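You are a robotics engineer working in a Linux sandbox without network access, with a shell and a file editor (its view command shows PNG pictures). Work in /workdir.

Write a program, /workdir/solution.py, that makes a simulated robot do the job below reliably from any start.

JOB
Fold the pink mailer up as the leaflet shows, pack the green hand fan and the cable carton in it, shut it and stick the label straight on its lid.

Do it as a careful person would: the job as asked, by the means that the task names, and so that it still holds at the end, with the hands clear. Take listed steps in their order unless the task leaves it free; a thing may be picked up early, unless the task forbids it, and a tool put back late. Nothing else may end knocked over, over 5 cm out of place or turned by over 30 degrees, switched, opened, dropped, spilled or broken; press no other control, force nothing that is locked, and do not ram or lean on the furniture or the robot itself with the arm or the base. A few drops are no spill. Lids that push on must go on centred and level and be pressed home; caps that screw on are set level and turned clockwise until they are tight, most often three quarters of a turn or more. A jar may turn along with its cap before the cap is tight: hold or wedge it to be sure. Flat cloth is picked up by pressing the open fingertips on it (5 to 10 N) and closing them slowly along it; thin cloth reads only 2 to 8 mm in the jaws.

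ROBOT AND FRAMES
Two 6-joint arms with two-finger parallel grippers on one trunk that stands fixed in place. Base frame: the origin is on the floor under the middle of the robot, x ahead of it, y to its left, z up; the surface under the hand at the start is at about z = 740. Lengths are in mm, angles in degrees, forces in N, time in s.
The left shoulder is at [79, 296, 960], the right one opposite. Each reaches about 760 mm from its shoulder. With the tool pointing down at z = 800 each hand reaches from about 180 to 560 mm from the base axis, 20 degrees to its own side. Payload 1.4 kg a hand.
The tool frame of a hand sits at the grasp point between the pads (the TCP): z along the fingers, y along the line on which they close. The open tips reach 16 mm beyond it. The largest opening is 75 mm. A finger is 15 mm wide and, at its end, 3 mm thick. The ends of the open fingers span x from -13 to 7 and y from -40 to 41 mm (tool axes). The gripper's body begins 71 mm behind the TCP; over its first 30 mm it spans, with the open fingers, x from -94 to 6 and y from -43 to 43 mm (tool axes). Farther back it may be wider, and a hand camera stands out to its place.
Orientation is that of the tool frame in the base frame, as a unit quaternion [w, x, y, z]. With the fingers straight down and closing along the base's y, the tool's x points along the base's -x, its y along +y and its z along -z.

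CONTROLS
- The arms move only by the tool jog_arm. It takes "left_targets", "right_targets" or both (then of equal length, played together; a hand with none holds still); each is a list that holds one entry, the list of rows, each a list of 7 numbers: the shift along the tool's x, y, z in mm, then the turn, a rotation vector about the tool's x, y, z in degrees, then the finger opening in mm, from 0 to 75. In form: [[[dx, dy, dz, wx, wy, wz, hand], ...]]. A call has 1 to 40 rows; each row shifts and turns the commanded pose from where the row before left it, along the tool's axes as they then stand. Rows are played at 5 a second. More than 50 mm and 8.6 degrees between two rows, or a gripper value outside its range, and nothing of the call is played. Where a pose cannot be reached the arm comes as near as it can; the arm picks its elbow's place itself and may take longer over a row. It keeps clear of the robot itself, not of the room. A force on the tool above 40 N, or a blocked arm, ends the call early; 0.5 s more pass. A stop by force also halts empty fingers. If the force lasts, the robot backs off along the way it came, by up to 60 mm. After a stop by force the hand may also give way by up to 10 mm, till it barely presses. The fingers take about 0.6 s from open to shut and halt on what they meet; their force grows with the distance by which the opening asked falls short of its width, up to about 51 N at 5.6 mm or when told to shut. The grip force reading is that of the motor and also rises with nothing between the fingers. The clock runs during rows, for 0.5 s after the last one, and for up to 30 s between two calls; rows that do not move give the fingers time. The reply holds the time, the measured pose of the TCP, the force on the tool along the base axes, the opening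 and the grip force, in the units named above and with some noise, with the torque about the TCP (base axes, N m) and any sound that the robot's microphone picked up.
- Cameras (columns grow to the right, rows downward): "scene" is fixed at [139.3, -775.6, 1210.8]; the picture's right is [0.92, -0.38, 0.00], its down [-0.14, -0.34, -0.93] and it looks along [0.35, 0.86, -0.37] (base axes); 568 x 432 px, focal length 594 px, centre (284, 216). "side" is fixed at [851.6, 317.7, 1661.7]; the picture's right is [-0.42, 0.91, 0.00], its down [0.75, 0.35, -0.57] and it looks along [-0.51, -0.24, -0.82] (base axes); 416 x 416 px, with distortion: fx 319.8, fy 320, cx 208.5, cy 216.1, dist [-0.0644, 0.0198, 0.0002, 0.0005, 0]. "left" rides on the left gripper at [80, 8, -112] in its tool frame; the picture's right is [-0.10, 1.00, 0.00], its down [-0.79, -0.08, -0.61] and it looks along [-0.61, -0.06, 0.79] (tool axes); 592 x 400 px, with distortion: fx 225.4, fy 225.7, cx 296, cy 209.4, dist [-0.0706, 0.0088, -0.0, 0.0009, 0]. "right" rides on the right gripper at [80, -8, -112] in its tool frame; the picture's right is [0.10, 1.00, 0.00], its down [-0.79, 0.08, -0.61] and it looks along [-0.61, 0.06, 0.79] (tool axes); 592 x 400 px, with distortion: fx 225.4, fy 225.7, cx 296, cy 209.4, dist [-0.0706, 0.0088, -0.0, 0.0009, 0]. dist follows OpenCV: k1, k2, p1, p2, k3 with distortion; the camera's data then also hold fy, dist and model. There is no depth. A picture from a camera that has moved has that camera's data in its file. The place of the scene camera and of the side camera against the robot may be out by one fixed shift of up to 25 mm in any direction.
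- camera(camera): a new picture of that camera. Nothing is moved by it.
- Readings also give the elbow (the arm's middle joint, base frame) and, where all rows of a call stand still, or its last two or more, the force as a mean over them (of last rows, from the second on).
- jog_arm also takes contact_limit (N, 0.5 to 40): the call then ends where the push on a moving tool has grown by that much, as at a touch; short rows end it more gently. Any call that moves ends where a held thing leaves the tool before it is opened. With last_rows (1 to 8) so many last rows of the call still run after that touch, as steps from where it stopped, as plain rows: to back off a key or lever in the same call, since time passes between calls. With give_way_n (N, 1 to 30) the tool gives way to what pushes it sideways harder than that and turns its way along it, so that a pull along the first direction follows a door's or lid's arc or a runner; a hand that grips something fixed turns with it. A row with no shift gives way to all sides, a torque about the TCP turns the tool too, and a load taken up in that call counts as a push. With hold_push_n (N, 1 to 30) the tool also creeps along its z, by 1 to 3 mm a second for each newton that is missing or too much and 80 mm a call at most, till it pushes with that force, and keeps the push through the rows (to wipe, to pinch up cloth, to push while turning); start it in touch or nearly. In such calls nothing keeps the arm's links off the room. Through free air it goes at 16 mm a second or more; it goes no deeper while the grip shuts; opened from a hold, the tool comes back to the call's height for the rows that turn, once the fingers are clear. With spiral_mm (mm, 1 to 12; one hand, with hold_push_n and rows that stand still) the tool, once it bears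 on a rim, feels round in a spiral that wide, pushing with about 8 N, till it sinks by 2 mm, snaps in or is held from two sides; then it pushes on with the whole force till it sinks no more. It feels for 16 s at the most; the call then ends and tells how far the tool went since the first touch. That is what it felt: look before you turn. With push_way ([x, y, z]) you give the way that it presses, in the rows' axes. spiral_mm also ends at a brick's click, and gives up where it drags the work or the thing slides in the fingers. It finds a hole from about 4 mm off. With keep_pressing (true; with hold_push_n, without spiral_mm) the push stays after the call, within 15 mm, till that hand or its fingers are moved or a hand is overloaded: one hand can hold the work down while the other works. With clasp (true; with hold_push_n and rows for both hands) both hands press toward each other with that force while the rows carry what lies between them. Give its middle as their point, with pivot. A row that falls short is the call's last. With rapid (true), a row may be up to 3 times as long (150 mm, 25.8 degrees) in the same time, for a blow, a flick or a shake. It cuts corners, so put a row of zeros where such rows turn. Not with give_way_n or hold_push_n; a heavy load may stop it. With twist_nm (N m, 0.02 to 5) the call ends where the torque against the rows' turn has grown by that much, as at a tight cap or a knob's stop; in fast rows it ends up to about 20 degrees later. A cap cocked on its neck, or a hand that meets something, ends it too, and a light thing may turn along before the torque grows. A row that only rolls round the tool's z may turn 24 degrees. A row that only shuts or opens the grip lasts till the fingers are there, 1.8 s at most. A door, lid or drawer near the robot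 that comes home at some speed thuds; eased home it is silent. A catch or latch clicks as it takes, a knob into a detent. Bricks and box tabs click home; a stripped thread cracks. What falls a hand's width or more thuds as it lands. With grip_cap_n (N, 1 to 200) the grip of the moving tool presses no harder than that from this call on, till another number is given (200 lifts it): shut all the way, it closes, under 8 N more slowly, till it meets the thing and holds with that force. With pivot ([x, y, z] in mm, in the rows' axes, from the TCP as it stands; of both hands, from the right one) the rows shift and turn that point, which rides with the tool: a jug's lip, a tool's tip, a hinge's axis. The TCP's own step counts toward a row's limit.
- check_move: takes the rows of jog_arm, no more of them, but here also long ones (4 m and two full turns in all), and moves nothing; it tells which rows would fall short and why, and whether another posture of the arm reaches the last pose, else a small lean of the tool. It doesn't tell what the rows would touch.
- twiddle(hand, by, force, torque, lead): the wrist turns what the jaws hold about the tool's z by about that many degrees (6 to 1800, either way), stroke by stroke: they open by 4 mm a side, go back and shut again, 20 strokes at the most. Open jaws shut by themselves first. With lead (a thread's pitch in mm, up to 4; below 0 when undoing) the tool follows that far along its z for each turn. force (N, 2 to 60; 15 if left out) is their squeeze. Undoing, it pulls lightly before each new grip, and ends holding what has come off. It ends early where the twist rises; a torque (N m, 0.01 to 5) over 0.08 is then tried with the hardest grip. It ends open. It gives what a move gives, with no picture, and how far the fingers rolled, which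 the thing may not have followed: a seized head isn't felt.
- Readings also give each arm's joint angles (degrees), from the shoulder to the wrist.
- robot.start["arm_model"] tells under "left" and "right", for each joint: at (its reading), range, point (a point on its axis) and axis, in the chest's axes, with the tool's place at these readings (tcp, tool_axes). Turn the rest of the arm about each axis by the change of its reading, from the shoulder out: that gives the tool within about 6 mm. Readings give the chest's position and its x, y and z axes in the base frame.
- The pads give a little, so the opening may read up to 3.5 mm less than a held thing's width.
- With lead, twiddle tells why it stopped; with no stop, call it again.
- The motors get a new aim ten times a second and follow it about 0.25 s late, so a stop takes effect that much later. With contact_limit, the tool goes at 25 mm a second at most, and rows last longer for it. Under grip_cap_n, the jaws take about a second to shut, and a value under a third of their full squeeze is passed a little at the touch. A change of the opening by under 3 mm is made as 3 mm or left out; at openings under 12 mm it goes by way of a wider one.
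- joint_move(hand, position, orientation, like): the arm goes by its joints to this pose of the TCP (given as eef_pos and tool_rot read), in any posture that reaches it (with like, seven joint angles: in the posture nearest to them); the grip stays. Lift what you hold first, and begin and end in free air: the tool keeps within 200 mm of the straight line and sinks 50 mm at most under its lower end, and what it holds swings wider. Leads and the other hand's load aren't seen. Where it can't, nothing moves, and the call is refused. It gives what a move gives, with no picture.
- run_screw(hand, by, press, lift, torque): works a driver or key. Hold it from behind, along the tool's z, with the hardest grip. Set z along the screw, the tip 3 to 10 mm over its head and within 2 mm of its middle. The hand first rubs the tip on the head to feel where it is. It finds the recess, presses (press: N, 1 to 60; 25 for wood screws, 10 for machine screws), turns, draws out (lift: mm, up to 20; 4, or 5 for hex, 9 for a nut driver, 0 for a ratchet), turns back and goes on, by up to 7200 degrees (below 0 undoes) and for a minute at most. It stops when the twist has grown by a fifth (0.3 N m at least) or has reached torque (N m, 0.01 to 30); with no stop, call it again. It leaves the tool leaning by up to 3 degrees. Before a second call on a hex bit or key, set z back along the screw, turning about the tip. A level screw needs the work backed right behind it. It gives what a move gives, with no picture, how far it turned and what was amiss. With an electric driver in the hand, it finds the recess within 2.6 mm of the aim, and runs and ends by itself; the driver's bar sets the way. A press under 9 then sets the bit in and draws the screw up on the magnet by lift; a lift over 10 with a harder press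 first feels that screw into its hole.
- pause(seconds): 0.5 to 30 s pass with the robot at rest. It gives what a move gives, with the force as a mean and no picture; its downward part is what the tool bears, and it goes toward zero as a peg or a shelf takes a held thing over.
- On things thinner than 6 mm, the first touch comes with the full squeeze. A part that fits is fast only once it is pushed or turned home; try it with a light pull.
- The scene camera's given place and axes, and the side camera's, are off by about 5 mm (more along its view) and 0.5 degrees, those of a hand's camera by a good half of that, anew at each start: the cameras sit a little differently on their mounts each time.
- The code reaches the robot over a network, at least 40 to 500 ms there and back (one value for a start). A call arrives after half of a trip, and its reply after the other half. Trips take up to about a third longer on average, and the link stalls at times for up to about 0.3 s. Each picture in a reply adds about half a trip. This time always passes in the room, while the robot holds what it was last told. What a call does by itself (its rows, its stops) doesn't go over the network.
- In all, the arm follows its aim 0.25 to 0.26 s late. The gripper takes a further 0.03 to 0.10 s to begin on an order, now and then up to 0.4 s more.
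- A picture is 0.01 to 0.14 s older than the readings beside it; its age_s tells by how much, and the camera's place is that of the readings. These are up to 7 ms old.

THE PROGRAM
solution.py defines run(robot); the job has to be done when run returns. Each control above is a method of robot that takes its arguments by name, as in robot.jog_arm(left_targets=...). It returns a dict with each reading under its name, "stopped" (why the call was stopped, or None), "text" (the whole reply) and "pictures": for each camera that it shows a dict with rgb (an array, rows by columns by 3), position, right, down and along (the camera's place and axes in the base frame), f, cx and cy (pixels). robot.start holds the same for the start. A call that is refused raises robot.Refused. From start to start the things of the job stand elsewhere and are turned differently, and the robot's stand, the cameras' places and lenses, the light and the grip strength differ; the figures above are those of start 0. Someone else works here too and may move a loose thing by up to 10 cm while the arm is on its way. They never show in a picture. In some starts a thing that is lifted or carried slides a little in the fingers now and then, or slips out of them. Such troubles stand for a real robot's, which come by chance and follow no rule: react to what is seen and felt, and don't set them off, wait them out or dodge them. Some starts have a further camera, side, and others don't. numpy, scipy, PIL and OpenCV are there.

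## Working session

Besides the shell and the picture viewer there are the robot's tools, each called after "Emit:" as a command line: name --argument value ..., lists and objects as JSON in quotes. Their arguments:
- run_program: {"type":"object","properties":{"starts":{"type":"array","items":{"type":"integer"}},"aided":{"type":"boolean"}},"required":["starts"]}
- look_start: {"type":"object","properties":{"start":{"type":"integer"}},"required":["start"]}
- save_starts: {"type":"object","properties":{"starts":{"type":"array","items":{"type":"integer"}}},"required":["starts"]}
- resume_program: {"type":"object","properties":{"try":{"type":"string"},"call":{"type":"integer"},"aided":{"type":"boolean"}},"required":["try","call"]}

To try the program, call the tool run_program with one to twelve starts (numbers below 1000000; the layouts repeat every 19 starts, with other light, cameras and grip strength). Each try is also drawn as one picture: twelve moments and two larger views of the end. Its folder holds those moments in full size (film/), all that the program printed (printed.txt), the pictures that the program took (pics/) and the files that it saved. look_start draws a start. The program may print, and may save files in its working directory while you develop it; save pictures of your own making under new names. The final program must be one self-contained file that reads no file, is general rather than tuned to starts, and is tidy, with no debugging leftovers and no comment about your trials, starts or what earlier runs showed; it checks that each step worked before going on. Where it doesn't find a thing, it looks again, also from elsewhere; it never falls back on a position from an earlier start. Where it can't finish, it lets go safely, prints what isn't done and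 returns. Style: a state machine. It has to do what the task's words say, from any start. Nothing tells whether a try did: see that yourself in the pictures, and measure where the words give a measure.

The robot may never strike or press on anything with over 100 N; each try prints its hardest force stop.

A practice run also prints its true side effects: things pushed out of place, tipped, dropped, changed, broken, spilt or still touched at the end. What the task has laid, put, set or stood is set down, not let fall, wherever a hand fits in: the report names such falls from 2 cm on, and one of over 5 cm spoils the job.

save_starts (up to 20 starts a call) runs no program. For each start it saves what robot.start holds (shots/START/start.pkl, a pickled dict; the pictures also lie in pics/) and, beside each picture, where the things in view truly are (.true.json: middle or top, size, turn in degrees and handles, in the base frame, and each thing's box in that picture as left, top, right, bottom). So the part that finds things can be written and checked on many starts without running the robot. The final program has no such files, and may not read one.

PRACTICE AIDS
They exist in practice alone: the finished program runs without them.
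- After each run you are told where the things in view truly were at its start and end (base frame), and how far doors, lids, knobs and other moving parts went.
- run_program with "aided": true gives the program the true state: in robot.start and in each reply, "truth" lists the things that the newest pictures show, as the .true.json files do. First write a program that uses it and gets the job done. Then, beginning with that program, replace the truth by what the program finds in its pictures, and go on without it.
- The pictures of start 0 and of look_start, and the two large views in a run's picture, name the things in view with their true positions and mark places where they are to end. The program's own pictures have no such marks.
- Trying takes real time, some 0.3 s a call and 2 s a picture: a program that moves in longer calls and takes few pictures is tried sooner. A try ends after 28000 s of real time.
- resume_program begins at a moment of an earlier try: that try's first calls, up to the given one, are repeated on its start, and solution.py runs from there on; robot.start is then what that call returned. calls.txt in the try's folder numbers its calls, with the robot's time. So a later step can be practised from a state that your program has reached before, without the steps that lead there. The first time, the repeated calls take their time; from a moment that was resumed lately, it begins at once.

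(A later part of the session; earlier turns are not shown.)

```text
truly, parts that move: pink mailer right outer wall turns from 90 (shut) to 0 (open) degrees: -0 at the start, -0.1 to 90.3 on the way, 89.6 at the end; pink mailer right wall top turns from 90 (shut) to 0 (open) degrees: 0 at the start, 0 to 94.7 on the way, 90.4 at the end; pink mailer right front ear turns from 90 (shut) to 0 (open) degrees: -0 at the start, -26.5 to 153.4 on the way, 89.9 at the end; pink mailer right back ear turns from 90 (shut) to 0 (open) degrees: 0 at the start, -40.1 to 155.9 on the way, 89.9 at the end; pink mailer front wall turns from 90 (shut) to 0 (open) degrees: 0 at the start, 0 to 147.6 on the way, 89.3 at the end; pink mailer back wall turns from 90 (shut) to 0 (open) degrees: -0 at the start, -1.1 to 151.5 on the way, 91 at the end; pink mailer right inner wall turns from 90 (shut) to 0 (open) degrees: 0 at the start, 0 to 111.9 on the way, 89 at the end; pink mailer right lid wing turns from 90 (shut) to 0 (open) degrees: 0 at the start, 0 to 172 on the way, 95 at the end
The mailer is folded, packed, shut and labelled.

start 160: the program ran to its end; ended at 1129 s after 774 calls; force stops 0; side effects: none; picture: runs/113_start160/film.png
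truly, at the start (base frame, mm): pink mailer middle [316.0, 0.0, 741.0], turned -79.0 degrees; green hand fan middle [346.0, 365.0, 761.0], turned -149.0 degrees; pink mailer inside top [320.0, 1.0, 743.0], turned -79.0 degrees; cable carton middle [561.0, 283.0, 749.0], turned -143.0 degrees; label middle [605.0, -279.0, 815.0], turned -115.0 degrees; pink mailer right outer wall middle [346.0, -148.0, 741.0], turned to -0.0 degrees (shut 90.0, open 0.0); pink mailer right front ear middle [247.0, -154.0, 741.0], turned to -0.0 degrees (shut 90.0, open 0.0); pink mailer right wall top middle [354.0, -188.0, 741.0], turned to 0.0 degrees (shut 90.0, open 0.0); pink mailer right back ear middle [439.0, -116.0, 741.0], turned to 0.0 degrees (shut 90.0, open 0.0); pink mailer front wall middle [219.0, -19.0, 741.0], turned to 0.0 degrees (shut 90.0, open 0.0); pink mailer back wall middle [414.0, 19.0, 741.0], turned to -0.0 degrees (shut 90.0, open 0.0); pink mailer right inner wall middle [362.0, -228.0, 741.0], turned to 0.0 degrees (shut 90.0, open 0.0); pink mailer left outer wall middle [287.0, 148.0, 741.0], turned to 0.0 degrees (shut 90.0, open 0.0); pink mailer left wall top middle [279.0, 188.0, 741.0], turned to 0.0 degrees (shut 90.0, open 0.0); pink mailer left inner wall middle [271.0, 228.0, 741.0], turned to 0.0 degrees (shut 90.0, open 0.0); pink mailer left back ear middle [385.0, 154.0, 741.0], turned to 0.0 degrees (shut 90.0, open 0.0)
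truly, at the end (base frame, mm): label middle [381.0, 42.0, 816.0], turned -97.0 degrees; pink mailer right wall top middle [377.0, -66.0, 817.0], turned to 88.7 degrees (shut 90.0, open 0.0); pink mailer left wall top middle [379.0, 154.0, 817.0], turned to 89.7 degrees (shut 90.0, open 0.0); pink mailer right outer wall middle [377.0, -70.0, 779.0], turned to 89.6 degrees (shut 90.0, open 0.0); pink mailer left outer wall middle [379.0, 157.0, 779.0], turned to 89.6 degrees (shut 90.0, open 0.0); pink mailer right lid wing middle [378.0, -57.0, 786.0], turned to 92.0 degrees (shut 90.0, open 0.0); pink mailer right inner wall middle [377.0, -63.0, 780.0], turned to 90.8 degrees (shut 90.0, open 0.0); pink mailer left inner wall middle [379.0, 150.0, 780.0], turned to 89.8 degrees (shut 90.0, open 0.0); pink mailer left lid wing middle [381.0, 145.0, 786.0], turned to 92.2 degrees (shut 90.0, open 0.0); pink mailer lid middle [378.0, 44.0, 814.0], turned to 91.2 degrees (shut 90.0, open 0.0); pink mailer back wall middle [439.0, 43.0, 779.0], turned to 91.0 degrees (shut 90.0, open 0.0); pink mailer tuck flap middle [319.0, 45.0, 778.0], turned to 88.5 degrees (shut 90.0, open 0.0); pink mailer front wall middle [316.0, 45.0, 779.0], turned to 89.3 degrees (shut 90.0, open 0.0); label feeder middle [635.0, -293.0, 777.0], turned -115.0 degrees
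truly, parts that move: pink mailer right outer wall turns from 90 (shut) to 0 (open) degrees: -0 at the start, -0.1 to 90.3 on the way, 89.6 at the end; pink mailer right front ear turns from 90 (shut) to 0 (open) degrees: -0 at the start, -25.4 to 153.2 on the way, 90 at the end; pink mailer right wall top turns from 90 (shut) to 0 (open) degrees: 0 at the start, 0 to 90.5 on the way, 88.7 at the end; pink mailer right back ear turns from 90 (shut) to 0 (open) degrees: 0 at the start, -37.9 to 155.3 on the way, 90 at the end; pink mailer front wall turns from 90 (shut) to 0 (open) degrees: 0 at the start, 0 to 147.3 on the way, 89.3 at the end; pink mailer back wall turns from 90 (shut) to 0 (open) degrees: -0 at the start, -1.2 to 151 on the way, 91 at the end; pink mailer right inner wall turns from 90 (shut) to 0 (open) degrees: 0 at the start, 0 to 114.1 on the way, 90.8 at the end; pink mailer left outer wall turns from 90 (shut) to 0 (open) degrees: 0 at the start, -0.1 to 90.3 on the way, 89.6 at the end
press_label: the label does not lie flat and straight
press_label: the label does not lie flat and straight
press_label: the label does not lie flat and straight
press_label: the label does not lie flat and straight
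press_label: the label does not lie flat and straight
Not done: press label

start 162: the program ran to its end; ended at 912 s after 650 calls; force stops 0; side effects: none; picture: runs/113_start162/film.png
truly, at the start (base frame, mm): pink mailer middle [442.0, -86.0, 741.0], turned -122.0 degrees; green hand fan middle [428.0, 334.0, 761.0], turned 174.0 degrees; pink mailer inside top [445.0, -88.0, 743.0], turned -122.0 degrees; cable carton middle [733.0, 152.0, 749.0], turned -118.0 degrees; label middle [629.0, -447.0, 815.0], turned -70.0 degrees; pink mailer left front ear middle [431.0, 83.0, 741.0], turned to -0.0 degrees (shut 90.0, open 0.0); pink mailer front wall middle [358.0, -34.0, 741.0], turned to 0.0 degrees (shut 90.0, open 0.0); pink mailer right front ear middle [287.0, -151.0, 741.0], turned to -0.0 degrees (shut 90.0, open 0.0); pink mailer left outer wall middle [521.0, 43.0, 741.0], turned to 0.0 degrees (shut 90.0, open 0.0); pink mailer right outer wall middle [363.0, -214.0, 741.0], turned to -0.0 degrees (shut 90.0, open 0.0); pink mailer right wall top middle [341.0, -249.0, 741.0], turned to 0.0 degrees (shut 90.0, open 0.0); pink mailer left wall top middle [543.0, 78.0, 741.0], turned to 0.0 degrees (shut 90.0, open 0.0); pink mailer right inner wall middle [320.0, -283.0, 741.0], turned to 0.0 degrees (shut 90.0, open 0.0); pink mailer left inner wall middle [564.0, 112.0, 741.0], turned to 0.0 degrees (shut 90.0, open 0.0); pink mailer right back ear middle [453.0, -254.0, 741.0], turned to 0.0 degrees (shut 90.0, open 0.0); pink mailer left back ear middle [597.0, -20.0, 741.0], turned to 0.0 degrees (shut 90.0, open 0.0)
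truly, at the end (base frame, mm): label middle [379.0, 14.0, 817.0], turned -92.0 degrees; pink mailer left wall top middle [379.0, 125.0, 817.0], turned to 89.8 degrees (shut 90.0, open 0.0); pink mailer right wall top middle [377.0, -95.0, 817.0], turned to 89.6 degrees (shut 90.0, open 0.0); pink mailer left outer wall middle [379.0, 128.0, 779.0], turned to 89.6 degrees (shut 90.0, open 0.0); pink mailer right outer wall middle [377.0, -99.0, 779.0], turned to 89.6 degrees (shut 90.0, open 0.0); pink mailer left inner wall middle [379.0, 121.0, 780.0], turned to 89.7 degrees (shut 90.0, open 0.0); pink mailer right lid wing middle [378.0, -86.0, 787.0], turned to 92.8 degrees (shut 90.0, open 0.0); pink mailer right inner wall middle [377.0, -91.0, 780.0], turned to 89.8 degrees (shut 90.0, open 0.0); pink mailer lid middle [378.0, 15.0, 815.0], turned to 90.4 degrees (shut 90.0, open 0.0); pink mailer back wall middle [439.0, 14.0, 779.0], turned to 91.0 degrees (shut 90.0, open 0.0); pink mailer tuck flap middle [319.0, 16.0, 779.0], turned to 89.3 degrees (shut 90.0, open 0.0); pink mailer front wall middle [316.0, 16.0, 779.0], turned to 89.3 degrees (shut 90.0, open 0.0); label feeder middle [660.0, -436.0, 777.0], turned -70.0 degrees
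truly, parts that move: pink mailer left front ear turns from 90 (shut) to 0 (open) degrees: -0 at the start, -24.2 to 153.7 on the way, 89.5 at the end; pink mailer front wall turns from 90 (shut) to 0 (open) degrees: 0 at the start, -0.3 to 146.9 on the way, 89.3 at the end; pink mailer right front ear turns from 90 (shut) to 0 (open) degrees: -0 at the start, -24.2 to 151 on the way, 90 at the end; pink mailer left outer wall turns from 90 (shut) to 0 (open) degrees: 0 at the start, -0.1 to 90.3 on the way, 89.6 at the end; pink mailer right outer wall turns from 90 (shut) to 0 (open) degrees: -0 at the start, -0.1 to 90.4 on the way, 89.6 at the end; pink mailer right wall top turns from 90 (shut) to 0 (open) degrees: 0 at the start, 0 to 91.2 on the way, 89.6 at the end; pink mailer left wall top turns from 90 (shut) to 0 (open) degrees: 0 at the start, 0 to 98.1 on the way, 89.8 at the end; pink mailer right inner wall turns from 90 (shut) to 0 (open) degrees: 0 at the start, 0 to 111.1 on the way, 89.8 at the end
The mailer is folded, packed, shut and labelled.

start 164: the program ran to its end; ended at 864 s after 613 calls; force stops 0; side effects: none; picture: runs/113_start164/film.png
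truly, at the start (base frame, mm): pink mailer middle [358.0, -121.0, 741.0], turned -89.0 degrees; green hand fan middle [324.0, 396.0, 761.0], turned -133.0 degrees; pink mailer inside top [362.0, -121.0, 743.0], turned -89.0 degrees; cable carton middle [487.0, 158.0, 749.0], turned 4.0 degrees; label middle [503.0, -381.0, 815.0], turned -66.0 degrees; pink mailer front wall middle [259.0, -123.0, 741.0], turned to 0.0 degrees (shut 90.0, open 0.0); pink mailer right front ear middle [263.0, -260.0, 741.0], turned to -0.0 degrees (shut 90.0, open 0.0); pink mailer right outer wall middle [361.0, -272.0, 741.0], turned to -0.0 degrees (shut 90.0, open 0.0); pink mailer back wall middle [457.0, -119.0, 741.0], turned to -0.0 degrees (shut 90.0, open 0.0); pink mailer right wall top middle [362.0, -313.0, 741.0], turned to 0.0 degrees (shut 90.0, open 0.0); pink mailer left front ear middle [257.0, 15.0, 741.0], turned to -0.0 degrees (shut 90.0, open 0.0); pink mailer right back ear middle [458.0, -256.0, 741.0], turned to 0.0 degrees (shut 90.0, open 0.0); pink mailer left outer wall middle [355.0, 30.0, 741.0], turned to 0.0 degrees (shut 90.0, open 0.0); pink mailer right inner wall middle [363.0, -353.0, 741.0], turned to 0.0 degrees (shut 90.0, open 0.0); pink mailer left back ear middle [453.0, 19.0, 741.0], turned to 0.0 degrees (shut 90.0, open 0.0); pink mailer left wall top middle [354.0, 71.0, 741.0], turned to 0.0 degrees (shut 90.0, open 0.0)
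truly, at the end (base frame, mm): label middle [381.0, 60.0, 816.0], turned -91.0 degrees; pink mailer left wall top middle [382.0, 170.0, 817.0], turned to 90.2 degrees (shut 90.0, open 0.0); pink mailer right wall top middle [379.0, -51.0, 817.0], turned to 89.4 degrees (shut 90.0, open 0.0); pink mailer left outer wall middle [382.0, 173.0, 779.0], turned to 89.6 degrees (shut 90.0, open 0.0); pink mailer right outer wall middle [379.0, -54.0, 779.0], turned to 89.6 degrees (shut 90.0, open 0.0); pink mailer left inner wall middle [382.0, 166.0, 780.0], turned to 89.3 degrees (shut 90.0, open 0.0); pink mailer right lid wing middle [380.0, -42.0, 786.0], turned to 91.7 degrees (shut 90.0, open 0.0); pink mailer right inner wall middle [379.0, -47.0, 780.0], turned to 90.1 degrees (shut 90.0, open 0.0); pink mailer lid middle [380.0, 60.0, 814.0], turned to 91.2 degrees (shut 90.0, open 0.0); pink mailer tuck flap middle [321.0, 60.0, 778.0], turned to 88.5 degrees (shut 90.0, open 0.0); pink mailer front wall middle [318.0, 60.0, 779.0], turned to 89.3 degrees (shut 90.0, open 0.0); pink mailer back wall middle [441.0, 59.0, 779.0], turned to 91.0 degrees (shut 90.0, open 0.0); label feeder middle [533.0, -368.0, 777.0], turned -66.0 degrees; mailer leaflet middle [785.0, 22.0, 873.0], turned -92.0 degrees
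truly, parts that move: pink mailer front wall turns from 90 (shut) to 0 (open) degrees: 0 at the start, 0 to 146.5 on the way, 89.3 at the end; pink mailer right front ear turns from 90 (shut) to 0 (open) degrees: -0 at the start, -23.2 to 150.4 on the way, 89.6 at the end; pink mailer right outer wall turns from 90 (shut) to 0 (open) degrees: -0 at the start, -0.1 to 90.4 on the way, 89.6 at the end; pink mailer back wall turns from 90 (shut) to 0 (open) degrees: -0 at the start, -1.2 to 150.3 on the way, 91 at the end; pink mailer right wall top turns from 90 (shut) to 0 (open) degrees: 0 at the start, 0 to 90.9 on the way, 89.4 at the end; pink mailer left front ear turns from 90 (shut) to 0 (open) degrees: -0 at the start, -23.2 to 152.9 on the way, 89.5 at the end; pink mailer right back ear turns from 90 (shut) to 0 (open) degrees: 0 at the start, -35.3 to 159 on the way, 89.6 at the end; pink mailer left outer wall turns from 90 (shut) to 0 (open) degrees: 0 at the start, -0.1 to 90.3 on the way, 89.6 at the end
The mailer is folded, packed, shut and labelled.

start 165: the program ran to its end; ended at 990 s after 619 calls; force stops 0; side effects: none; picture: runs/113_start165/film.png
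truly, at the start (base frame, mm): pink mailer middle [306.0, -161.0, 741.0], turned -113.0 degrees; green hand fan middle [311.0, 274.0, 761.0], turned -21.0 degrees; pink mailer inside top [310.0, -162.0, 743.0], turned -113.0 degrees; cable carton middle [471.0, 235.0, 749.0], turned 108.0 degrees; label middle [493.0, -437.0, 815.0], turned -105.0 degrees; pink mailer right back ear middle [343.0, -326.0, 741.0], turned to 0.0 degrees (shut 90.0, open 0.0); pink mailer left inner wall middle [396.0, 53.0, 741.0], turned to 0.0 degrees (shut 90.0, open 0.0); pink mailer right lid wing middle [437.0, -357.0, 741.0], turned to 0.0 degrees (shut 90.0, open 0.0); pink mailer back wall middle [398.0, -199.0, 741.0], turned to -0.0 degrees (shut 90.0, open 0.0); pink mailer left wall top middle [381.0, 16.0, 741.0], turned to 0.0 degrees (shut 90.0, open 0.0); pink mailer left front ear middle [270.0, 4.0, 741.0], turned to -0.0 degrees (shut 90.0, open 0.0); pink mailer right outer wall middle [248.0, -300.0, 741.0], turned to -0.0 degrees (shut 90.0, open 0.0); pink mailer left outer wall middle [365.0, -22.0, 741.0], turned to 0.0 degrees (shut 90.0, open 0.0); pink mailer lid middle [488.0, -237.0, 741.0], turned to -0.0 degrees (shut 90.0, open 0.0); pink mailer right wall top middle [232.0, -338.0, 741.0], turned to 0.0 degrees (shut 90.0, open 0.0); pink mailer right inner wall middle [217.0, -375.0, 741.0], turned to 0.0 degrees (shut 90.0, open 0.0)
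truly, at the end (base frame, mm): label middle [386.0, 12.0, 816.0], turned -93.0 degrees; pink mailer left wall top middle [387.0, 123.0, 816.0], turned to 91.5 degrees (shut 90.0, open 0.0); pink mailer right wall top middle [381.0, -97.0, 817.0], turned to 89.3 degrees (shut 90.0, open 0.0); pink mailer left outer wall middle [387.0, 126.0, 779.0], turned to 89.6 degrees (shut 90.0, open 0.0); pink mailer left inner wall middle [387.0, 119.0, 779.0], turned to 88.0 degrees (shut 90.0, open 0.0); pink mailer left lid wing middle [388.0, 113.0, 786.0], turned to 93.1 degrees (shut 90.0, open 0.0); pink mailer right outer wall middle [380.0, -101.0, 779.0], turned to 89.6 degrees (shut 90.0, open 0.0); pink mailer right inner wall middle [381.0, -94.0, 780.0], turned to 90.2 degrees (shut 90.0, open 0.0); pink mailer right lid wing middle [382.0, -88.0, 786.0], turned to 93.4 degrees (shut 90.0, open 0.0); pink mailer lid middle [384.0, 13.0, 814.0], turned to 91.3 degrees (shut 90.0, open 0.0); pink mailer back wall middle [445.0, 11.0, 779.0], turned to 90.9 degrees (shut 90.0, open 0.0); pink mailer tuck flap middle [325.0, 14.0, 778.0], turned to 88.3 degrees (shut 90.0, open 0.0); pink mailer front wall middle [322.0, 15.0, 779.0], turned to 89.4 degrees (shut 90.0, open 0.0); label feeder middle [525.0, -445.0, 777.0], turned -105.0 degrees; mailer leaflet middle [791.0, -152.0, 873.0], turned -98.0 degrees
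truly, parts that move: pink mailer right back ear turns from 90 (shut) to 0 (open) degrees: 0 at the start, -36.9 to 154.7 on the way, 90 at the end; pink mailer left inner wall turns from 90 (shut) to 0 (open) degrees: 0 at the start, 0 to 105.4 on the way, 88 at the end; pink mailer right lid wing turns from 90 (shut) to 0 (open) degrees: 0 at the start, 0 to 172 on the way, 93.4 at the end; pink mailer back wall turns from 90 (shut) to 0 (open) degrees: -0 at the start, -1.3 to 150.7 on the way, 90.9 at the end; pink mailer left wall top turns from 90 (shut) to 0 (open) degrees: 0 at the start, 0 to 99.5 on the way, 91.5 at the end; pink mailer left front ear turns from 90 (shut) to 0 (open) degrees: -0 at the start, -26.5 to 155.2 on the way, 89.6 at the end; pink mailer right outer wall turns from 90 (shut) to 0 (open) degrees: -0 at the start, -0.1 to 90.3 on the way, 89.6 at the end; pink mailer left outer wall turns from 90 (shut) to 0 (open) degrees: 0 at the start, -0.1 to 90.3 on the way, 89.6 at the end
The mailer is folded, packed, shut and labelled.

start 174: the program ran to its end; ended at 851 s after 616 calls; force stops 0; side effects: none; picture: runs/113_start174/film.png
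truly, at the start (base frame, mm): pink mailer middle [410.0, 41.0, 742.0], turned -82.0 degrees; green hand fan middle [330.0, 285.0, 764.0], turned -86.0 degrees; pink mailer inside top [414.0, 41.0, 743.0], turned -82.0 degrees; cable carton middle [520.0, 351.0, 749.0], turned -24.0 degrees; label middle [478.0, -373.0, 815.0], turned -54.0 degrees; pink mailer right front ear middle [333.0, -110.0, 741.0], turned to 0.0 degrees (shut 90.0, open 0.0); pink mailer left wall top middle [382.0, 231.0, 741.0], turned to -0.0 degrees (shut 90.0, open 0.0); pink mailer left inner wall middle [376.0, 270.0, 741.0], turned to -0.0 degrees (shut 90.0, open 0.0); pink mailer left front ear middle [293.0, 163.0, 741.0], turned to -0.0 degrees (shut 90.0, open 0.0); pink mailer left outer wall middle [388.0, 190.0, 741.0], turned to -0.0 degrees (shut 90.0, open 0.0); pink mailer right outer wall middle [432.0, -108.0, 742.0], turned to -0.0 degrees (shut 90.0, open 0.0); pink mailer front wall middle [312.0, 26.0, 741.0], turned to 0.0 degrees (shut 90.0, open 0.0); pink mailer right wall top middle [438.0, -149.0, 742.0], turned to 0.0 degrees (shut 90.0, open 0.0); pink mailer right inner wall middle [444.0, -189.0, 742.0], turned to 0.0 degrees (shut 90.0, open 0.0); pink mailer left back ear middle [486.0, 191.0, 742.0], turned to -0.0 degrees (shut 90.0, open 0.0); pink mailer right back ear middle [527.0, -81.0, 742.0], turned to -0.0 degrees (shut 90.0, open 0.0)
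truly, at the end (base frame, mm): label middle [379.0, 90.0, 816.0], turned -72.0 degrees; pink mailer left wall top middle [344.0, 197.0, 817.0], turned to 90.2 degrees (shut 90.0, open 0.0); pink mailer right wall top middle [411.0, -13.0, 817.0], turned to 88.7 degrees (shut 90.0, open 0.0); pink mailer left outer wall middle [343.0, 200.0, 779.0], turned to 89.6 degrees (shut 90.0, open 0.0); pink mailer right outer wall middle [412.0, -16.0, 779.0], turned to 89.6 degrees (shut 90.0, open 0.0); pink mailer left inner wall middle [345.0, 194.0, 780.0], turned to 89.3 degrees (shut 90.0, open 0.0); pink mailer right lid wing middle [409.0, -4.0, 786.0], turned to 91.8 degrees (shut 90.0, open 0.0); pink mailer right inner wall middle [410.0, -9.0, 780.0], turned to 90.7 degrees (shut 90.0, open 0.0); pink mailer lid middle [378.0, 92.0, 814.0], turned to 91.2 degrees (shut 90.0, open 0.0); pink mailer tuck flap middle [321.0, 74.0, 778.0], turned to 88.5 degrees (shut 90.0, open 0.0); pink mailer front wall middle [319.0, 74.0, 779.0], turned to 89.3 degrees (shut 90.0, open 0.0); pink mailer back wall middle [436.0, 111.0, 779.0], turned to 91.0 degrees (shut 90.0, open 0.0); label feeder middle [505.0, -354.0, 777.0], turned -54.0 degrees; mailer leaflet middle [871.0, 15.0, 873.0], turned -88.0 degrees
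truly, parts that move: pink mailer right front ear turns from 90 (shut) to 0 (open) degrees: 0 at the start, -19.3 to 154.6 on the way, 89.6 at the end; pink mailer left wall top turns from 90 (shut) to 0 (open) degrees: -0 at the start, -0 to 99.4 on the way, 90.2 at the end; pink mailer left inner wall turns from 90 (shut) to 0 (open) degrees: -0 at the start, -0 to 108 on the way, 89.3 at the end; pink mailer left front ear turns from 90 (shut) to 0 (open) degrees: -0 at the start, -19.3 to 156.7 on the way, 89.5 at the end; pink mailer left outer wall turns from 90 (shut) to 0 (open) degrees: -0 at the start, -0.1 to 90.3 on the way, 89.6 at the end; pink mailer right outer wall turns from 90 (shut) to 0 (open) degrees: -0 at the start, -0.1 to 90.3 on the way, 89.6 at the end; pink mailer front wall turns from 90 (shut) to 0 (open) degrees: 0 at the start, 0 to 145 on the way, 89.3 at the end; pink mailer right wall top turns from 90 (shut) to 0 (open) degrees: 0 at the start, 0 to 90.5 on the way, 88.7 at the end
The mailer is folded, packed, shut and labelled.

start 177: the program ran to its end; ended at 920 s after 673 calls; force stops 0; side effects: none; picture: runs/113_start177/film.png
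truly, at the start (base frame, mm): pink mailer middle [430.0, -28.0, 741.0], turned -84.0 degrees; green hand fan middle [728.0, 237.0, 761.0], turned 166.0 degrees; pink mailer inside top [434.0, -28.0, 743.0], turned -84.0 degrees; cable carton middle [593.0, 243.0, 749.0], turned -65.0 degrees; label middle [632.0, -412.0, 815.0], turned -70.0 degrees; pink mailer right front ear middle [346.0, -175.0, 741.0], turned to -0.0 degrees (shut 90.0, open 0.0); pink mailer front wall middle [331.0, -38.0, 741.0], turned to 0.0 degrees (shut 90.0, open 0.0); pink mailer right outer wall middle [444.0, -179.0, 741.0], turned to -0.0 degrees (shut 90.0, open 0.0); pink mailer right wall top middle [448.0, -219.0, 741.0], turned to 0.0 degrees (shut 90.0, open 0.0); pink mailer right inner wall middle [452.0, -259.0, 741.0], turned to 0.0 degrees (shut 90.0, open 0.0); pink mailer left front ear middle [319.0, 99.0, 741.0], turned to -0.0 degrees (shut 90.0, open 0.0); pink mailer right back ear middle [540.0, -156.0, 741.0], turned to 0.0 degrees (shut 90.0, open 0.0); pink mailer back wall middle [528.0, -19.0, 741.0], turned to -0.0 degrees (shut 90.0, open 0.0); pink mailer left outer wall middle [415.0, 122.0, 741.0], turned to 0.0 degrees (shut 90.0, open 0.0); pink mailer left wall top middle [411.0, 163.0, 741.0], turned to 0.0 degrees (shut 90.0, open 0.0); pink mailer left back ear middle [514.0, 118.0, 741.0], turned to 0.0 degrees (shut 90.0, open 0.0)
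truly, at the end (base frame, mm): label middle [375.0, 9.0, 816.0], turned -93.0 degrees; pink mailer left wall top middle [377.0, 120.0, 816.0], turned to 90.5 degrees (shut 90.0, open 0.0); pink mailer right wall top middle [369.0, -101.0, 817.0], turned to 90.2 degrees (shut 90.0, open 0.0); pink mailer left outer wall middle [377.0, 123.0, 779.0], turned to 89.6 degrees (shut 90.0, open 0.0); pink mailer left lid wing middle [378.0, 110.0, 786.0], turned to 92.4 degrees (shut 90.0, open 0.0); pink mailer left inner wall middle [377.0, 116.0, 779.0], turned to 88.9 degrees (shut 90.0, open 0.0); pink mailer right outer wall middle [369.0, -104.0, 779.0], turned to 89.6 degrees (shut 90.0, open 0.0); pink mailer right lid wing middle [371.0, -92.0, 786.0], turned to 91.8 degrees (shut 90.0, open 0.0); pink mailer right inner wall middle [369.0, -97.0, 780.0], turned to 89.2 degrees (shut 90.0, open 0.0); pink mailer lid middle [373.0, 9.0, 814.0], turned to 91.2 degrees (shut 90.0, open 0.0); pink mailer back wall middle [434.0, 7.0, 779.0], turned to 91.0 degrees (shut 90.0, open 0.0); pink mailer tuck flap middle [314.0, 12.0, 778.0], turned to 88.5 degrees (shut 90.0, open 0.0); pink mailer front wall middle [311.0, 12.0, 779.0], turned to 89.3 degrees (shut 90.0, open 0.0); label feeder middle [662.0, -401.0, 777.0], turned -70.0 degrees
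truly, parts that move: pink mailer right front ear turns from 90 (shut) to 0 (open) degrees: -0 at the start, -26.6 to 153.7 on the way, 90 at the end; pink mailer front wall turns from 90 (shut) to 0 (open) degrees: 0 at the start, 0 to 147.7 on the way, 89.3 at the end; pink mailer right outer wall turns from 90 (shut) to 0 (open) degrees: -0 at the start, -0.1 to 90.3 on the way, 89.6 at the end; pink mailer right wall top turns from 90 (shut) to 0 (open) degrees: 0 at the start, 0 to 91.7 on the way, 90.2 at the end; pink mailer right inner wall turns from 90 (shut) to 0 (open) degrees: 0 at the start, 0 to 112 on the way, 89.2 at the end; pink mailer left front ear turns from 90 (shut) to 0 (open) degrees: -0 at the start, -26.6 to 153.1 on the way, 89.5 at the end; pink mailer right back ear turns from 90 (shut) to 0 (open) degrees: 0 at the start, -36.3 to 156 on the way, 90 at the end; pink mailer back wall turns from 90 (shut) to 0 (open) degrees: -0 at the start, -1.2 to 150.5 on the way, 91 at the end
clear_table: the move was stopped: stopped in row 7 (left hand): the held thing left the tool; the commanded pose is now the measured one
The mailer is folded, packed, shut and labelled.

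start 180: the program ran to its end; ended at 998 s after 711 calls; force stops 0; side effects: none; picture: runs/113_start180/film.png
truly, at the start (base frame, mm): pink mailer middle [251.0, -68.0, 741.0], turned -90.0 degrees; green hand fan middle [313.0, 449.0, 761.0], turned -39.0 degrees; pink mailer inside top [255.0, -68.0, 743.0], turned -90.0 degrees; cable carton middle [358.0, 255.0, 749.0], turned -149.0 degrees; label middle [498.0, -370.0, 815.0], turned -63.0 degrees; pink mailer back wall middle [351.0, -68.0, 741.0], turned to -0.0 degrees (shut 90.0, open 0.0); pink mailer left inner wall middle [253.0, 164.0, 741.0], turned to 0.0 degrees (shut 90.0, open 0.0); pink mailer right back ear middle [348.0, -206.0, 741.0], turned to 0.0 degrees (shut 90.0, open 0.0); pink mailer left wall top middle [253.0, 124.0, 741.0], turned to 0.0 degrees (shut 90.0, open 0.0); pink mailer left back ear middle [350.0, 69.0, 741.0], turned to 0.0 degrees (shut 90.0, open 0.0); pink mailer right outer wall middle [250.0, -219.0, 741.0], turned to -0.0 degrees (shut 90.0, open 0.0); pink mailer left outer wall middle [252.0, 83.0, 741.0], turned to 0.0 degrees (shut 90.0, open 0.0); pink mailer lid middle [448.0, -69.0, 741.0], turned to -0.0 degrees (shut 90.0, open 0.0); pink mailer right lid wing middle [447.0, -199.0, 741.0], turned to 0.0 degrees (shut 90.0, open 0.0); pink mailer left lid wing middle [449.0, 61.0, 741.0], turned to 0.0 degrees (shut 90.0, open 0.0); pink mailer right wall top middle [250.0, -259.0, 741.0], turned to 0.0 degrees (shut 90.0, open 0.0)
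truly, at the end (base frame, mm): label middle [352.0, 64.0, 817.0], turned -93.0 degrees; pink mailer left wall top middle [368.0, 176.0, 816.0], turned to 90.4 degrees (shut 90.0, open 0.0); pink mailer right wall top middle [363.0, -44.0, 817.0], turned to 89.5 degrees (shut 90.0, open 0.0); pink mailer left outer wall middle [368.0, 179.0, 779.0], turned to 89.6 degrees (shut 90.0, open 0.0); pink mailer right outer wall middle [363.0, -48.0, 779.0], turned to 89.6 degrees (shut 90.0, open 0.0); pink mailer left inner wall middle [367.0, 172.0, 779.0], turned to 89.1 degrees (shut 90.0, open 0.0); pink mailer right lid wing middle [364.0, -34.0, 787.0], turned to 93.3 degrees (shut 90.0, open 0.0); pink mailer right inner wall middle [363.0, -40.0, 780.0], turned to 90.0 degrees (shut 90.0, open 0.0); pink mailer lid middle [365.0, 66.0, 815.0], turned to 90.3 degrees (shut 90.0, open 0.0); pink mailer tuck flap middle [306.0, 67.0, 780.0], turned to 89.4 degrees (shut 90.0, open 0.0); pink mailer front wall middle [303.0, 67.0, 779.0], turned to 89.3 degrees (shut 90.0, open 0.0); pink mailer back wall middle [426.0, 65.0, 779.0], turned to 91.0 degrees (shut 90.0, open 0.0); label feeder middle [527.0, -354.0, 777.0], turned -63.0 degrees; mailer leaflet middle [742.0, 63.0, 873.0], turned -84.0 degrees
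truly, parts that move: pink mailer back wall turns from 90 (shut) to 0 (open) degrees: -0 at the start, -1.3 to 150.2 on the way, 91 at the end; pink mailer left inner wall turns from 90 (shut) to 0 (open) degrees: 0 at the start, 0 to 106.2 on the way, 89.1 at the end; pink mailer right back ear turns from 90 (shut) to 0 (open) degrees: 0 at the start, -35.5 to 155.6 on the way, 90 at the end; pink mailer left wall top turns from 90 (shut) to 0 (open) degrees: 0 at the start, 0 to 99.4 on the way, 90.4 at the end; pink mailer left back ear turns from 90 (shut) to 0 (open) degrees: 0 at the start, -35.5 to 153.1 on the way, 89.6 at the end; pink mailer right outer wall turns from 90 (shut) to 0 (open) degrees: -0 at the start, -0.1 to 90.3 on the way, 89.6 at the end; pink mailer left outer wall turns from 90 (shut) to 0 (open) degrees: 0 at the start, -0.1 to 90.3 on the way, 89.6 at the end; pink mailer lid turns from 90 (shut) to 0 (open) degrees: -0 at the start, -5.9 to 90.7 on the way, 90.3 at the end
clear_table: the fan has moved
press_label: the label does not lie flat and straight
press_label: the label does not lie flat and straight
The mailer is folded, packed, shut and labelled.

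start 182: the program ran to its end; ended at 963 s after 633 calls; force stops 0; side effects: none; picture: runs/113_start182/film.png
truly, at the start (base frame, mm): pink mailer middle [301.0, -20.0, 741.0], turned -79.0 degrees; green hand fan middle [408.0, 396.0, 761.0], turned -162.0 degrees; pink mailer inside top [305.0, -19.0, 743.0], turned -79.0 degrees; cable carton middle [619.0, 236.0, 749.0], turned 30.0 degrees; label middle [469.0, -449.0, 815.0], turned -67.0 degrees; pink mailer left back ear middle [370.0, 134.0, 741.0], turned to 0.0 degrees (shut 90.0, open 0.0); pink mailer left wall top middle [264.0, 169.0, 741.0], turned to 0.0 degrees (shut 90.0, open 0.0); pink mailer left outer wall middle [272.0, 129.0, 741.0], turned to 0.0 degrees (shut 90.0, open 0.0); pink mailer left inner wall middle [256.0, 208.0, 741.0], turned to 0.0 degrees (shut 90.0, open 0.0); pink mailer left lid wing middle [468.0, 146.0, 741.0], turned to 0.0 degrees (shut 90.0, open 0.0); pink mailer right outer wall middle [330.0, -168.0, 741.0], turned to -0.0 degrees (shut 90.0, open 0.0); pink mailer right front ear middle [231.0, -173.0, 741.0], turned to -0.0 degrees (shut 90.0, open 0.0); pink mailer right wall top middle [338.0, -208.0, 741.0], turned to 0.0 degrees (shut 90.0, open 0.0); pink mailer back wall middle [398.0, 0.0, 741.0], turned to -0.0 degrees (shut 90.0, open 0.0); pink mailer right back ear middle [423.0, -136.0, 741.0], turned to 0.0 degrees (shut 90.0, open 0.0); pink mailer front wall middle [204.0, -39.0, 741.0], turned to 0.0 degrees (shut 90.0, open 0.0)
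truly, at the end (base frame, mm): label middle [373.0, 16.0, 816.0], turned -71.0 degrees; pink mailer left wall top middle [338.0, 123.0, 817.0], turned to 90.1 degrees (shut 90.0, open 0.0); pink mailer right wall top middle [409.0, -86.0, 817.0], turned to 89.2 degrees (shut 90.0, open 0.0); pink mailer left outer wall middle [337.0, 126.0, 779.0], turned to 89.6 degrees (shut 90.0, open 0.0); pink mailer left inner wall middle [340.0, 120.0, 780.0], turned to 89.4 degrees (shut 90.0, open 0.0); pink mailer right outer wall middle [410.0, -89.0, 779.0], turned to 89.6 degrees (shut 90.0, open 0.0); pink mailer right inner wall middle [408.0, -82.0, 780.0], turned to 90.2 degrees (shut 90.0, open 0.0); pink mailer right lid wing middle [407.0, -76.0, 786.0], turned to 93.1 degrees (shut 90.0, open 0.0); pink mailer lid middle [374.0, 19.0, 814.0], turned to 91.2 degrees (shut 90.0, open 0.0); pink mailer back wall middle [431.0, 38.0, 779.0], turned to 91.0 degrees (shut 90.0, open 0.0); pink mailer tuck flap middle [318.0, 0.0, 778.0], turned to 88.4 degrees (shut 90.0, open 0.0); pink mailer front wall middle [315.0, -1.0, 779.0], turned to 89.3 degrees (shut 90.0, open 0.0); label feeder middle [499.0, -437.0, 777.0], turned -67.0 degrees; mailer leaflet middle [823.0, 18.0, 873.0], turned -80.0 degrees
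truly, parts that move: pink mailer left back ear turns from 90 (shut) to 0 (open) degrees: 0 at the start, -36.4 to 153 on the way, 89.5 at the end; pink mailer left wall top turns from 90 (shut) to 0 (open) degrees: 0 at the start, 0 to 99.1 on the way, 90.1 at the end; pink mailer left outer wall turns from 90 (shut) to 0 (open) degrees: 0 at the start, -0.1 to 90.3 on the way, 89.6 at the end; pink mailer left inner wall turns from 90 (shut) to 0 (open) degrees: 0 at the start, -0.1 to 106.3 on the way, 89.4 at the end; pink mailer left lid wing turns from 90 (shut) to 0 (open) degrees: 0 at the start, -2.9 to 170.6 on the way, 89.7 at the end; pink mailer right outer wall turns from 90 (shut) to 0 (open) degrees: -0 at the start, -0.1 to 90.3 on the way, 89.6 at the end; pink mailer right front ear turns from 90 (shut) to 0 (open) degrees: -0 at the start, -24.1 to 151.8 on the way, 89.6 at the end; pink mailer right wall top turns from 90 (shut) to 0 (open) degrees: 0 at the start, 0 to 90.9 on the way, 89.2 at the end
The mailer is folded, packed, shut and labelled.

start 189: the program ran to its end; ended at 989 s after 626 calls; force stops 0; side effects: none; picture: runs/113_start189/film.png
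truly, at the start (base frame, mm): pink mailer middle [307.0, 45.0, 741.0], turned -85.0 degrees; green hand fan middle [309.0, 414.0, 761.0], turned -179.0 degrees; pink mailer inside top [311.0, 46.0, 743.0], turned -85.0 degrees; cable carton middle [580.0, 373.0, 749.0], turned 159.0 degrees; label middle [508.0, -278.0, 815.0], turned -109.0 degrees; pink mailer right front ear middle [220.0, -100.0, 741.0], turned to -0.0 degrees (shut 90.0, open 0.0); pink mailer right outer wall middle [319.0, -105.0, 741.0], turned to -0.0 degrees (shut 90.0, open 0.0); pink mailer right wall top middle [322.0, -146.0, 741.0], turned to 0.0 degrees (shut 90.0, open 0.0); pink mailer front wall middle [208.0, 37.0, 741.0], turned to 0.0 degrees (shut 90.0, open 0.0); pink mailer right inner wall middle [325.0, -186.0, 741.0], turned to 0.0 degrees (shut 90.0, open 0.0); pink mailer left inner wall middle [288.0, 277.0, 741.0], turned to 0.0 degrees (shut 90.0, open 0.0); pink mailer left wall top middle [291.0, 236.0, 741.0], turned to 0.0 degrees (shut 90.0, open 0.0); pink mailer right back ear middle [415.0, -84.0, 741.0], turned to 0.0 degrees (shut 90.0, open 0.0); pink mailer left outer wall middle [294.0, 196.0, 741.0], turned to 0.0 degrees (shut 90.0, open 0.0); pink mailer back wall middle [405.0, 53.0, 741.0], turned to -0.0 degrees (shut 90.0, open 0.0); pink mailer left front ear middle [198.0, 175.0, 741.0], turned to -0.0 degrees (shut 90.0, open 0.0)
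truly, at the end (base frame, mm): label middle [380.0, 125.0, 816.0], turned -92.0 degrees; pink mailer left wall top middle [380.0, 236.0, 816.0], turned to 91.1 degrees (shut 90.0, open 0.0); pink mailer right wall top middle [377.0, 15.0, 817.0], turned to 90.1 degrees (shut 90.0, open 0.0); pink mailer left outer wall middle [380.0, 239.0, 779.0], turned to 89.6 degrees (shut 90.0, open 0.0); pink mailer right outer wall middle [377.0, 12.0, 779.0], turned to 89.6 degrees (shut 90.0, open 0.0); pink mailer left lid wing middle [381.0, 226.0, 786.0], turned to 92.7 degrees (shut 90.0, open 0.0); pink mailer left inner wall middle [380.0, 232.0, 779.0], turned to 88.3 degrees (shut 90.0, open 0.0); pink mailer right inner wall middle [377.0, 19.0, 780.0], turned to 89.4 degrees (shut 90.0, open 0.0); pink mailer right lid wing middle [379.0, 25.0, 786.0], turned to 93.3 degrees (shut 90.0, open 0.0); pink mailer lid middle [379.0, 126.0, 814.0], turned to 91.2 degrees (shut 90.0, open 0.0); pink mailer tuck flap middle [320.0, 126.0, 778.0], turned to 88.5 degrees (shut 90.0, open 0.0); pink mailer front wall middle [317.0, 126.0, 779.0], turned to 89.3 degrees (shut 90.0, open 0.0); pink mailer back wall middle [440.0, 125.0, 779.0], turned to 91.0 degrees (shut 90.0, open 0.0); label feeder middle [539.0, -288.0, 777.0], turned -109.0 degrees; mailer leaflet middle [813.0, -24.0, 873.0], turned -81.0 degrees
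truly, parts that move: pink mailer right front ear turns from 90 (shut) to 0 (open) degrees: -0 at the start, -24.1 to 156.5 on the way, 90 at the end; pink mailer right outer wall turns from 90 (shut) to 0 (open) degrees: -0 at the start, -0.1 to 90.3 on the way, 89.6 at the end; pink mailer right wall top turns from 90 (shut) to 0 (open) degrees: 0 at the start, 0 to 91.6 on the way, 90.1 at the end; pink mailer front wall turns from 90 (shut) to 0 (open) degrees: 0 at the start, 0 to 146.8 on the way, 89.3 at the end; pink mailer right inner wall turns from 90 (shut) to 0 (open) degrees: 0 at the start, 0 to 111.3 on the way, 89.4 at the end; pink mailer left inner wall turns from 90 (shut) to 0 (open) degrees: 0 at the start, 0 to 107.4 on the way, 88.3 at the end; pink mailer left wall top turns from 90 (shut) to 0 (open) degrees: 0 at the start, 0 to 99.3 on the way, 91.1 at the end; pink mailer right back ear turns from 90 (shut) to 0 (open) degrees: 0 at the start, -34.8 to 157.7 on the way, 90 at the end
clear_table: the move was stopped: stopped in row 10 (left hand): the held thing left the tool; the commanded pose is now the measured one
The mailer is folded, packed, shut and labelled.
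```

```bash
cd /workdir; cp solution.py tmp/final_113.py; rm -rf tmp/p_113; cp -r p tmp/p_113; for d in runs/113_*; do echo "$d: $(cut -c1-200 $d/printed.txt | tr '\n' '|')"; done; ls runs/113_start154
```

```text
runs/113_start154: The mailer is folded, packed, shut and labelled.|
runs/113_start157: The mailer is folded, packed, shut and labelled.|
runs/113_start159: The mailer is folded, packed, shut and labelled.|
runs/113_start160: press_label: the label does not lie flat and straight|press_label: the label does not lie flat and straight|press_label: the label does not lie flat and straight|press_label: the label does not lie flat and straight|press_label: the label does not lie flat and straight|Not done: press label|
runs/113_start162: The mailer is folded, packed, shut and labelled.|
runs/113_start164: The mailer is folded, packed, shut and labelled.|
runs/113_start165: The mailer is folded, packed, shut and labelled.|
runs/113_start174: The mailer is folded, packed, shut and labelled.|
runs/113_start177: clear_table: the move was stopped: stopped in row 7 (left hand): the held thing left the tool; the commanded pose is now the measured one|The mailer is folded, packed, shut and labelled.|
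runs/113_start180: clear_table: the fan has moved|press_label: the label does not lie flat and straight|press_label: the label does not lie flat and straight|The mailer is folded, packed, shut and labelled.|
runs/113_start182: The mailer is folded, packed, shut and labelled.|
runs/113_start189: clear_table: the move was stopped: stopped in row 10 (left hand): the held thing left the tool; the commanded pose is now the measured one|The mailer is folded, packed, shut and labelled.|
calls.txt
film
film.png
pics
printed.txt
solution.py
```

```bash
cd /workdir; for n in 160 180; do echo == $n; ls runs/113_start$n/pics | grep png | grep -v "scene\|side" | tail -32 | tr '\n' ' '; echo; done; grep -n "" runs/113_start160/calls.txt | sed -n '540,625p' | cut -c1-110 | grep -v check_move; cat t/v.py
```

```text
== 160
523_right.png 528_left.png 538_right.png 539_left.png 544_right.png 549_left.png 558_left.png 589_left.png 596_right.png 599_right.png 616_left.png 640_left.png 650_left.png 661_left.png 679_right.png 680_left.png 685_left.png 696_left.png 714_right.png 715_left.png 720_left.png 731_left.png 749_right.png 750_left.png 755_left.png 766_left.png 783_right.png 784_left.png 789_left.png 800_left.png 817_right.png 818_left.png 
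== 180
487_left.png 494_left.png 497_left.png 505_left.png 506_left.png 513_left.png 520_left.png 526_right.png 535_left.png 536_right.png 543_right.png 548_left.png 558_right.png 559_left.png 564_right.png 569_left.png 578_left.png 609_left.png 616_right.png 619_right.png 637_left.png 660_left.png 670_left.png 681_left.png 699_right.png 700_left.png 705_left.png 716_left.png 734_right.png 735_left.png 740_left.png 751_left.png 
541:541 769.0 s jog_arm
543:543 771.2 s jog_arm
545:545 774.2 s jog_arm
547:547 778.0 s jog_arm
548:548 778.1 s camera
549:549 778.4 s camera
550:550 778.6 s camera
552:552 783.0 s jog_arm
554:554 785.0 s jog_arm
556:556 790.0 s jog_arm
557:557 790.1 s camera
559:559 794.6 s jog_arm
560:560 794.7 s camera
562:562 797.3 s jog_arm
564:564 799.7 s jog_arm
566:566 803.7 s jog_arm
568:568 806.1 s jog_arm
570:570 808.5 s jog_arm
572:572 813.3 s jog_arm
574:574 815.7 s jog_arm
576:576 818.6 s jog_arm
577:577 818.8 s camera
579:579 822.1 s jog_arm
581:581 826.1 s jog_arm
583:583 829.3 s jog_arm
585:585 832.3 s jog_arm
587:587 833.7 s jog_arm
589:589 837.1 s jog_arm
591:591 839.8 s jog_arm
593:593 842.4 s jog_arm
595:595 844.2 s jog_arm
597:597 852.0 s jog_arm
599:599 855.2 s jog_arm
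600:600 855.3 s camera
602:602 858.6 s jog_arm
604:604 862.0 s jog_arm
606:606 866.6 s jog_arm
608:608 869.6 s jog_arm
609:609 869.7 s camera
611:611 871.8 s jog_arm
613:613 880.6 s jog_arm
615:615 889.4 s jog_arm
617:617 898.0 s jog_arm
619:619 899.8 s jog_arm
620:620 899.9 s camera
622:622 903.8 s jog_arm
624:624 906.6 s jog_arm
"usage: v.py run_start n1,n2,... [cols] [scale] [m]: logged pictures with the tracker's overlay"
from data import *
def logs(name): return pickle.load(open(f'/workdir/runs/{name}/log.pkl','rb'))
def tracker_at(name,L,n,after=True):
    t=Tracker(start_of(name,L)); l=next(l for l in L if l['n']>=n and l['P'] is not None); t.x=l['x'].copy(); t.P=l['P'].copy(); t.locked=set(l['locked'])
    if after: t.x=next((k['x'] for k in L if k['n']>n and k['call']!='camera'),L[-1]['x']).copy()
    return t
def start_of(name,L):
    st={'pictures':{}}
    for h in HANDS:
        l=next((l for l in L if l['call']=='camera' and l['kw']['camera']==h),None)
        if l is None: s0=start(0); st['pictures'][h]=s0['pictures'][h]; st.update({k:v for k,v in s0.items() if k.startswith(h)}); continue
        st['pictures'][h]=l['r']['pictures'][h]; st.update({k:v for k,v in l['arms'].items() if k.startswith(h)})
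    return st
def view_of(l): c=l['kw']['camera']; return View(c,l['r']['pictures'][c],l['arms'])
if __name__=='__main__':
    name=sys.argv[1].replace(':','_start'); L=logs(name); ims=[]; sc=float(sys.argv[4]) if len(sys.argv)>4 else 1
    for n in eval('[%s]'%sys.argv[2]):
        l=next(l for l in L if l['n']>=n and l['call']=='camera'); v=view_of(l); t=tracker_at(name,L,l['n'])
        mode=sys.argv[5] if len(sys.argv)>5 else 'o'
        if 'o' in mode: ims.append(over(v,t,f"{l['n']} {v.name}",sc))
        if 'r' in mode: im=cv2.resize(v.pic['rgb'][...,::-1].copy(),None,fx=sc,fy=sc,interpolation=cv2.INTER_AREA); cv2.putText(im,f"{l['n']} {v.name}",(4,20),0,.6,(0,255,255),2); ims.append(im)
        if 'm' in mode: ims.append(cv2.resize(masks(v),None,fx=sc,fy=sc))
    sheet(ims,int(sys.argv[3]) if len(sys.argv)>3 else 2)
```

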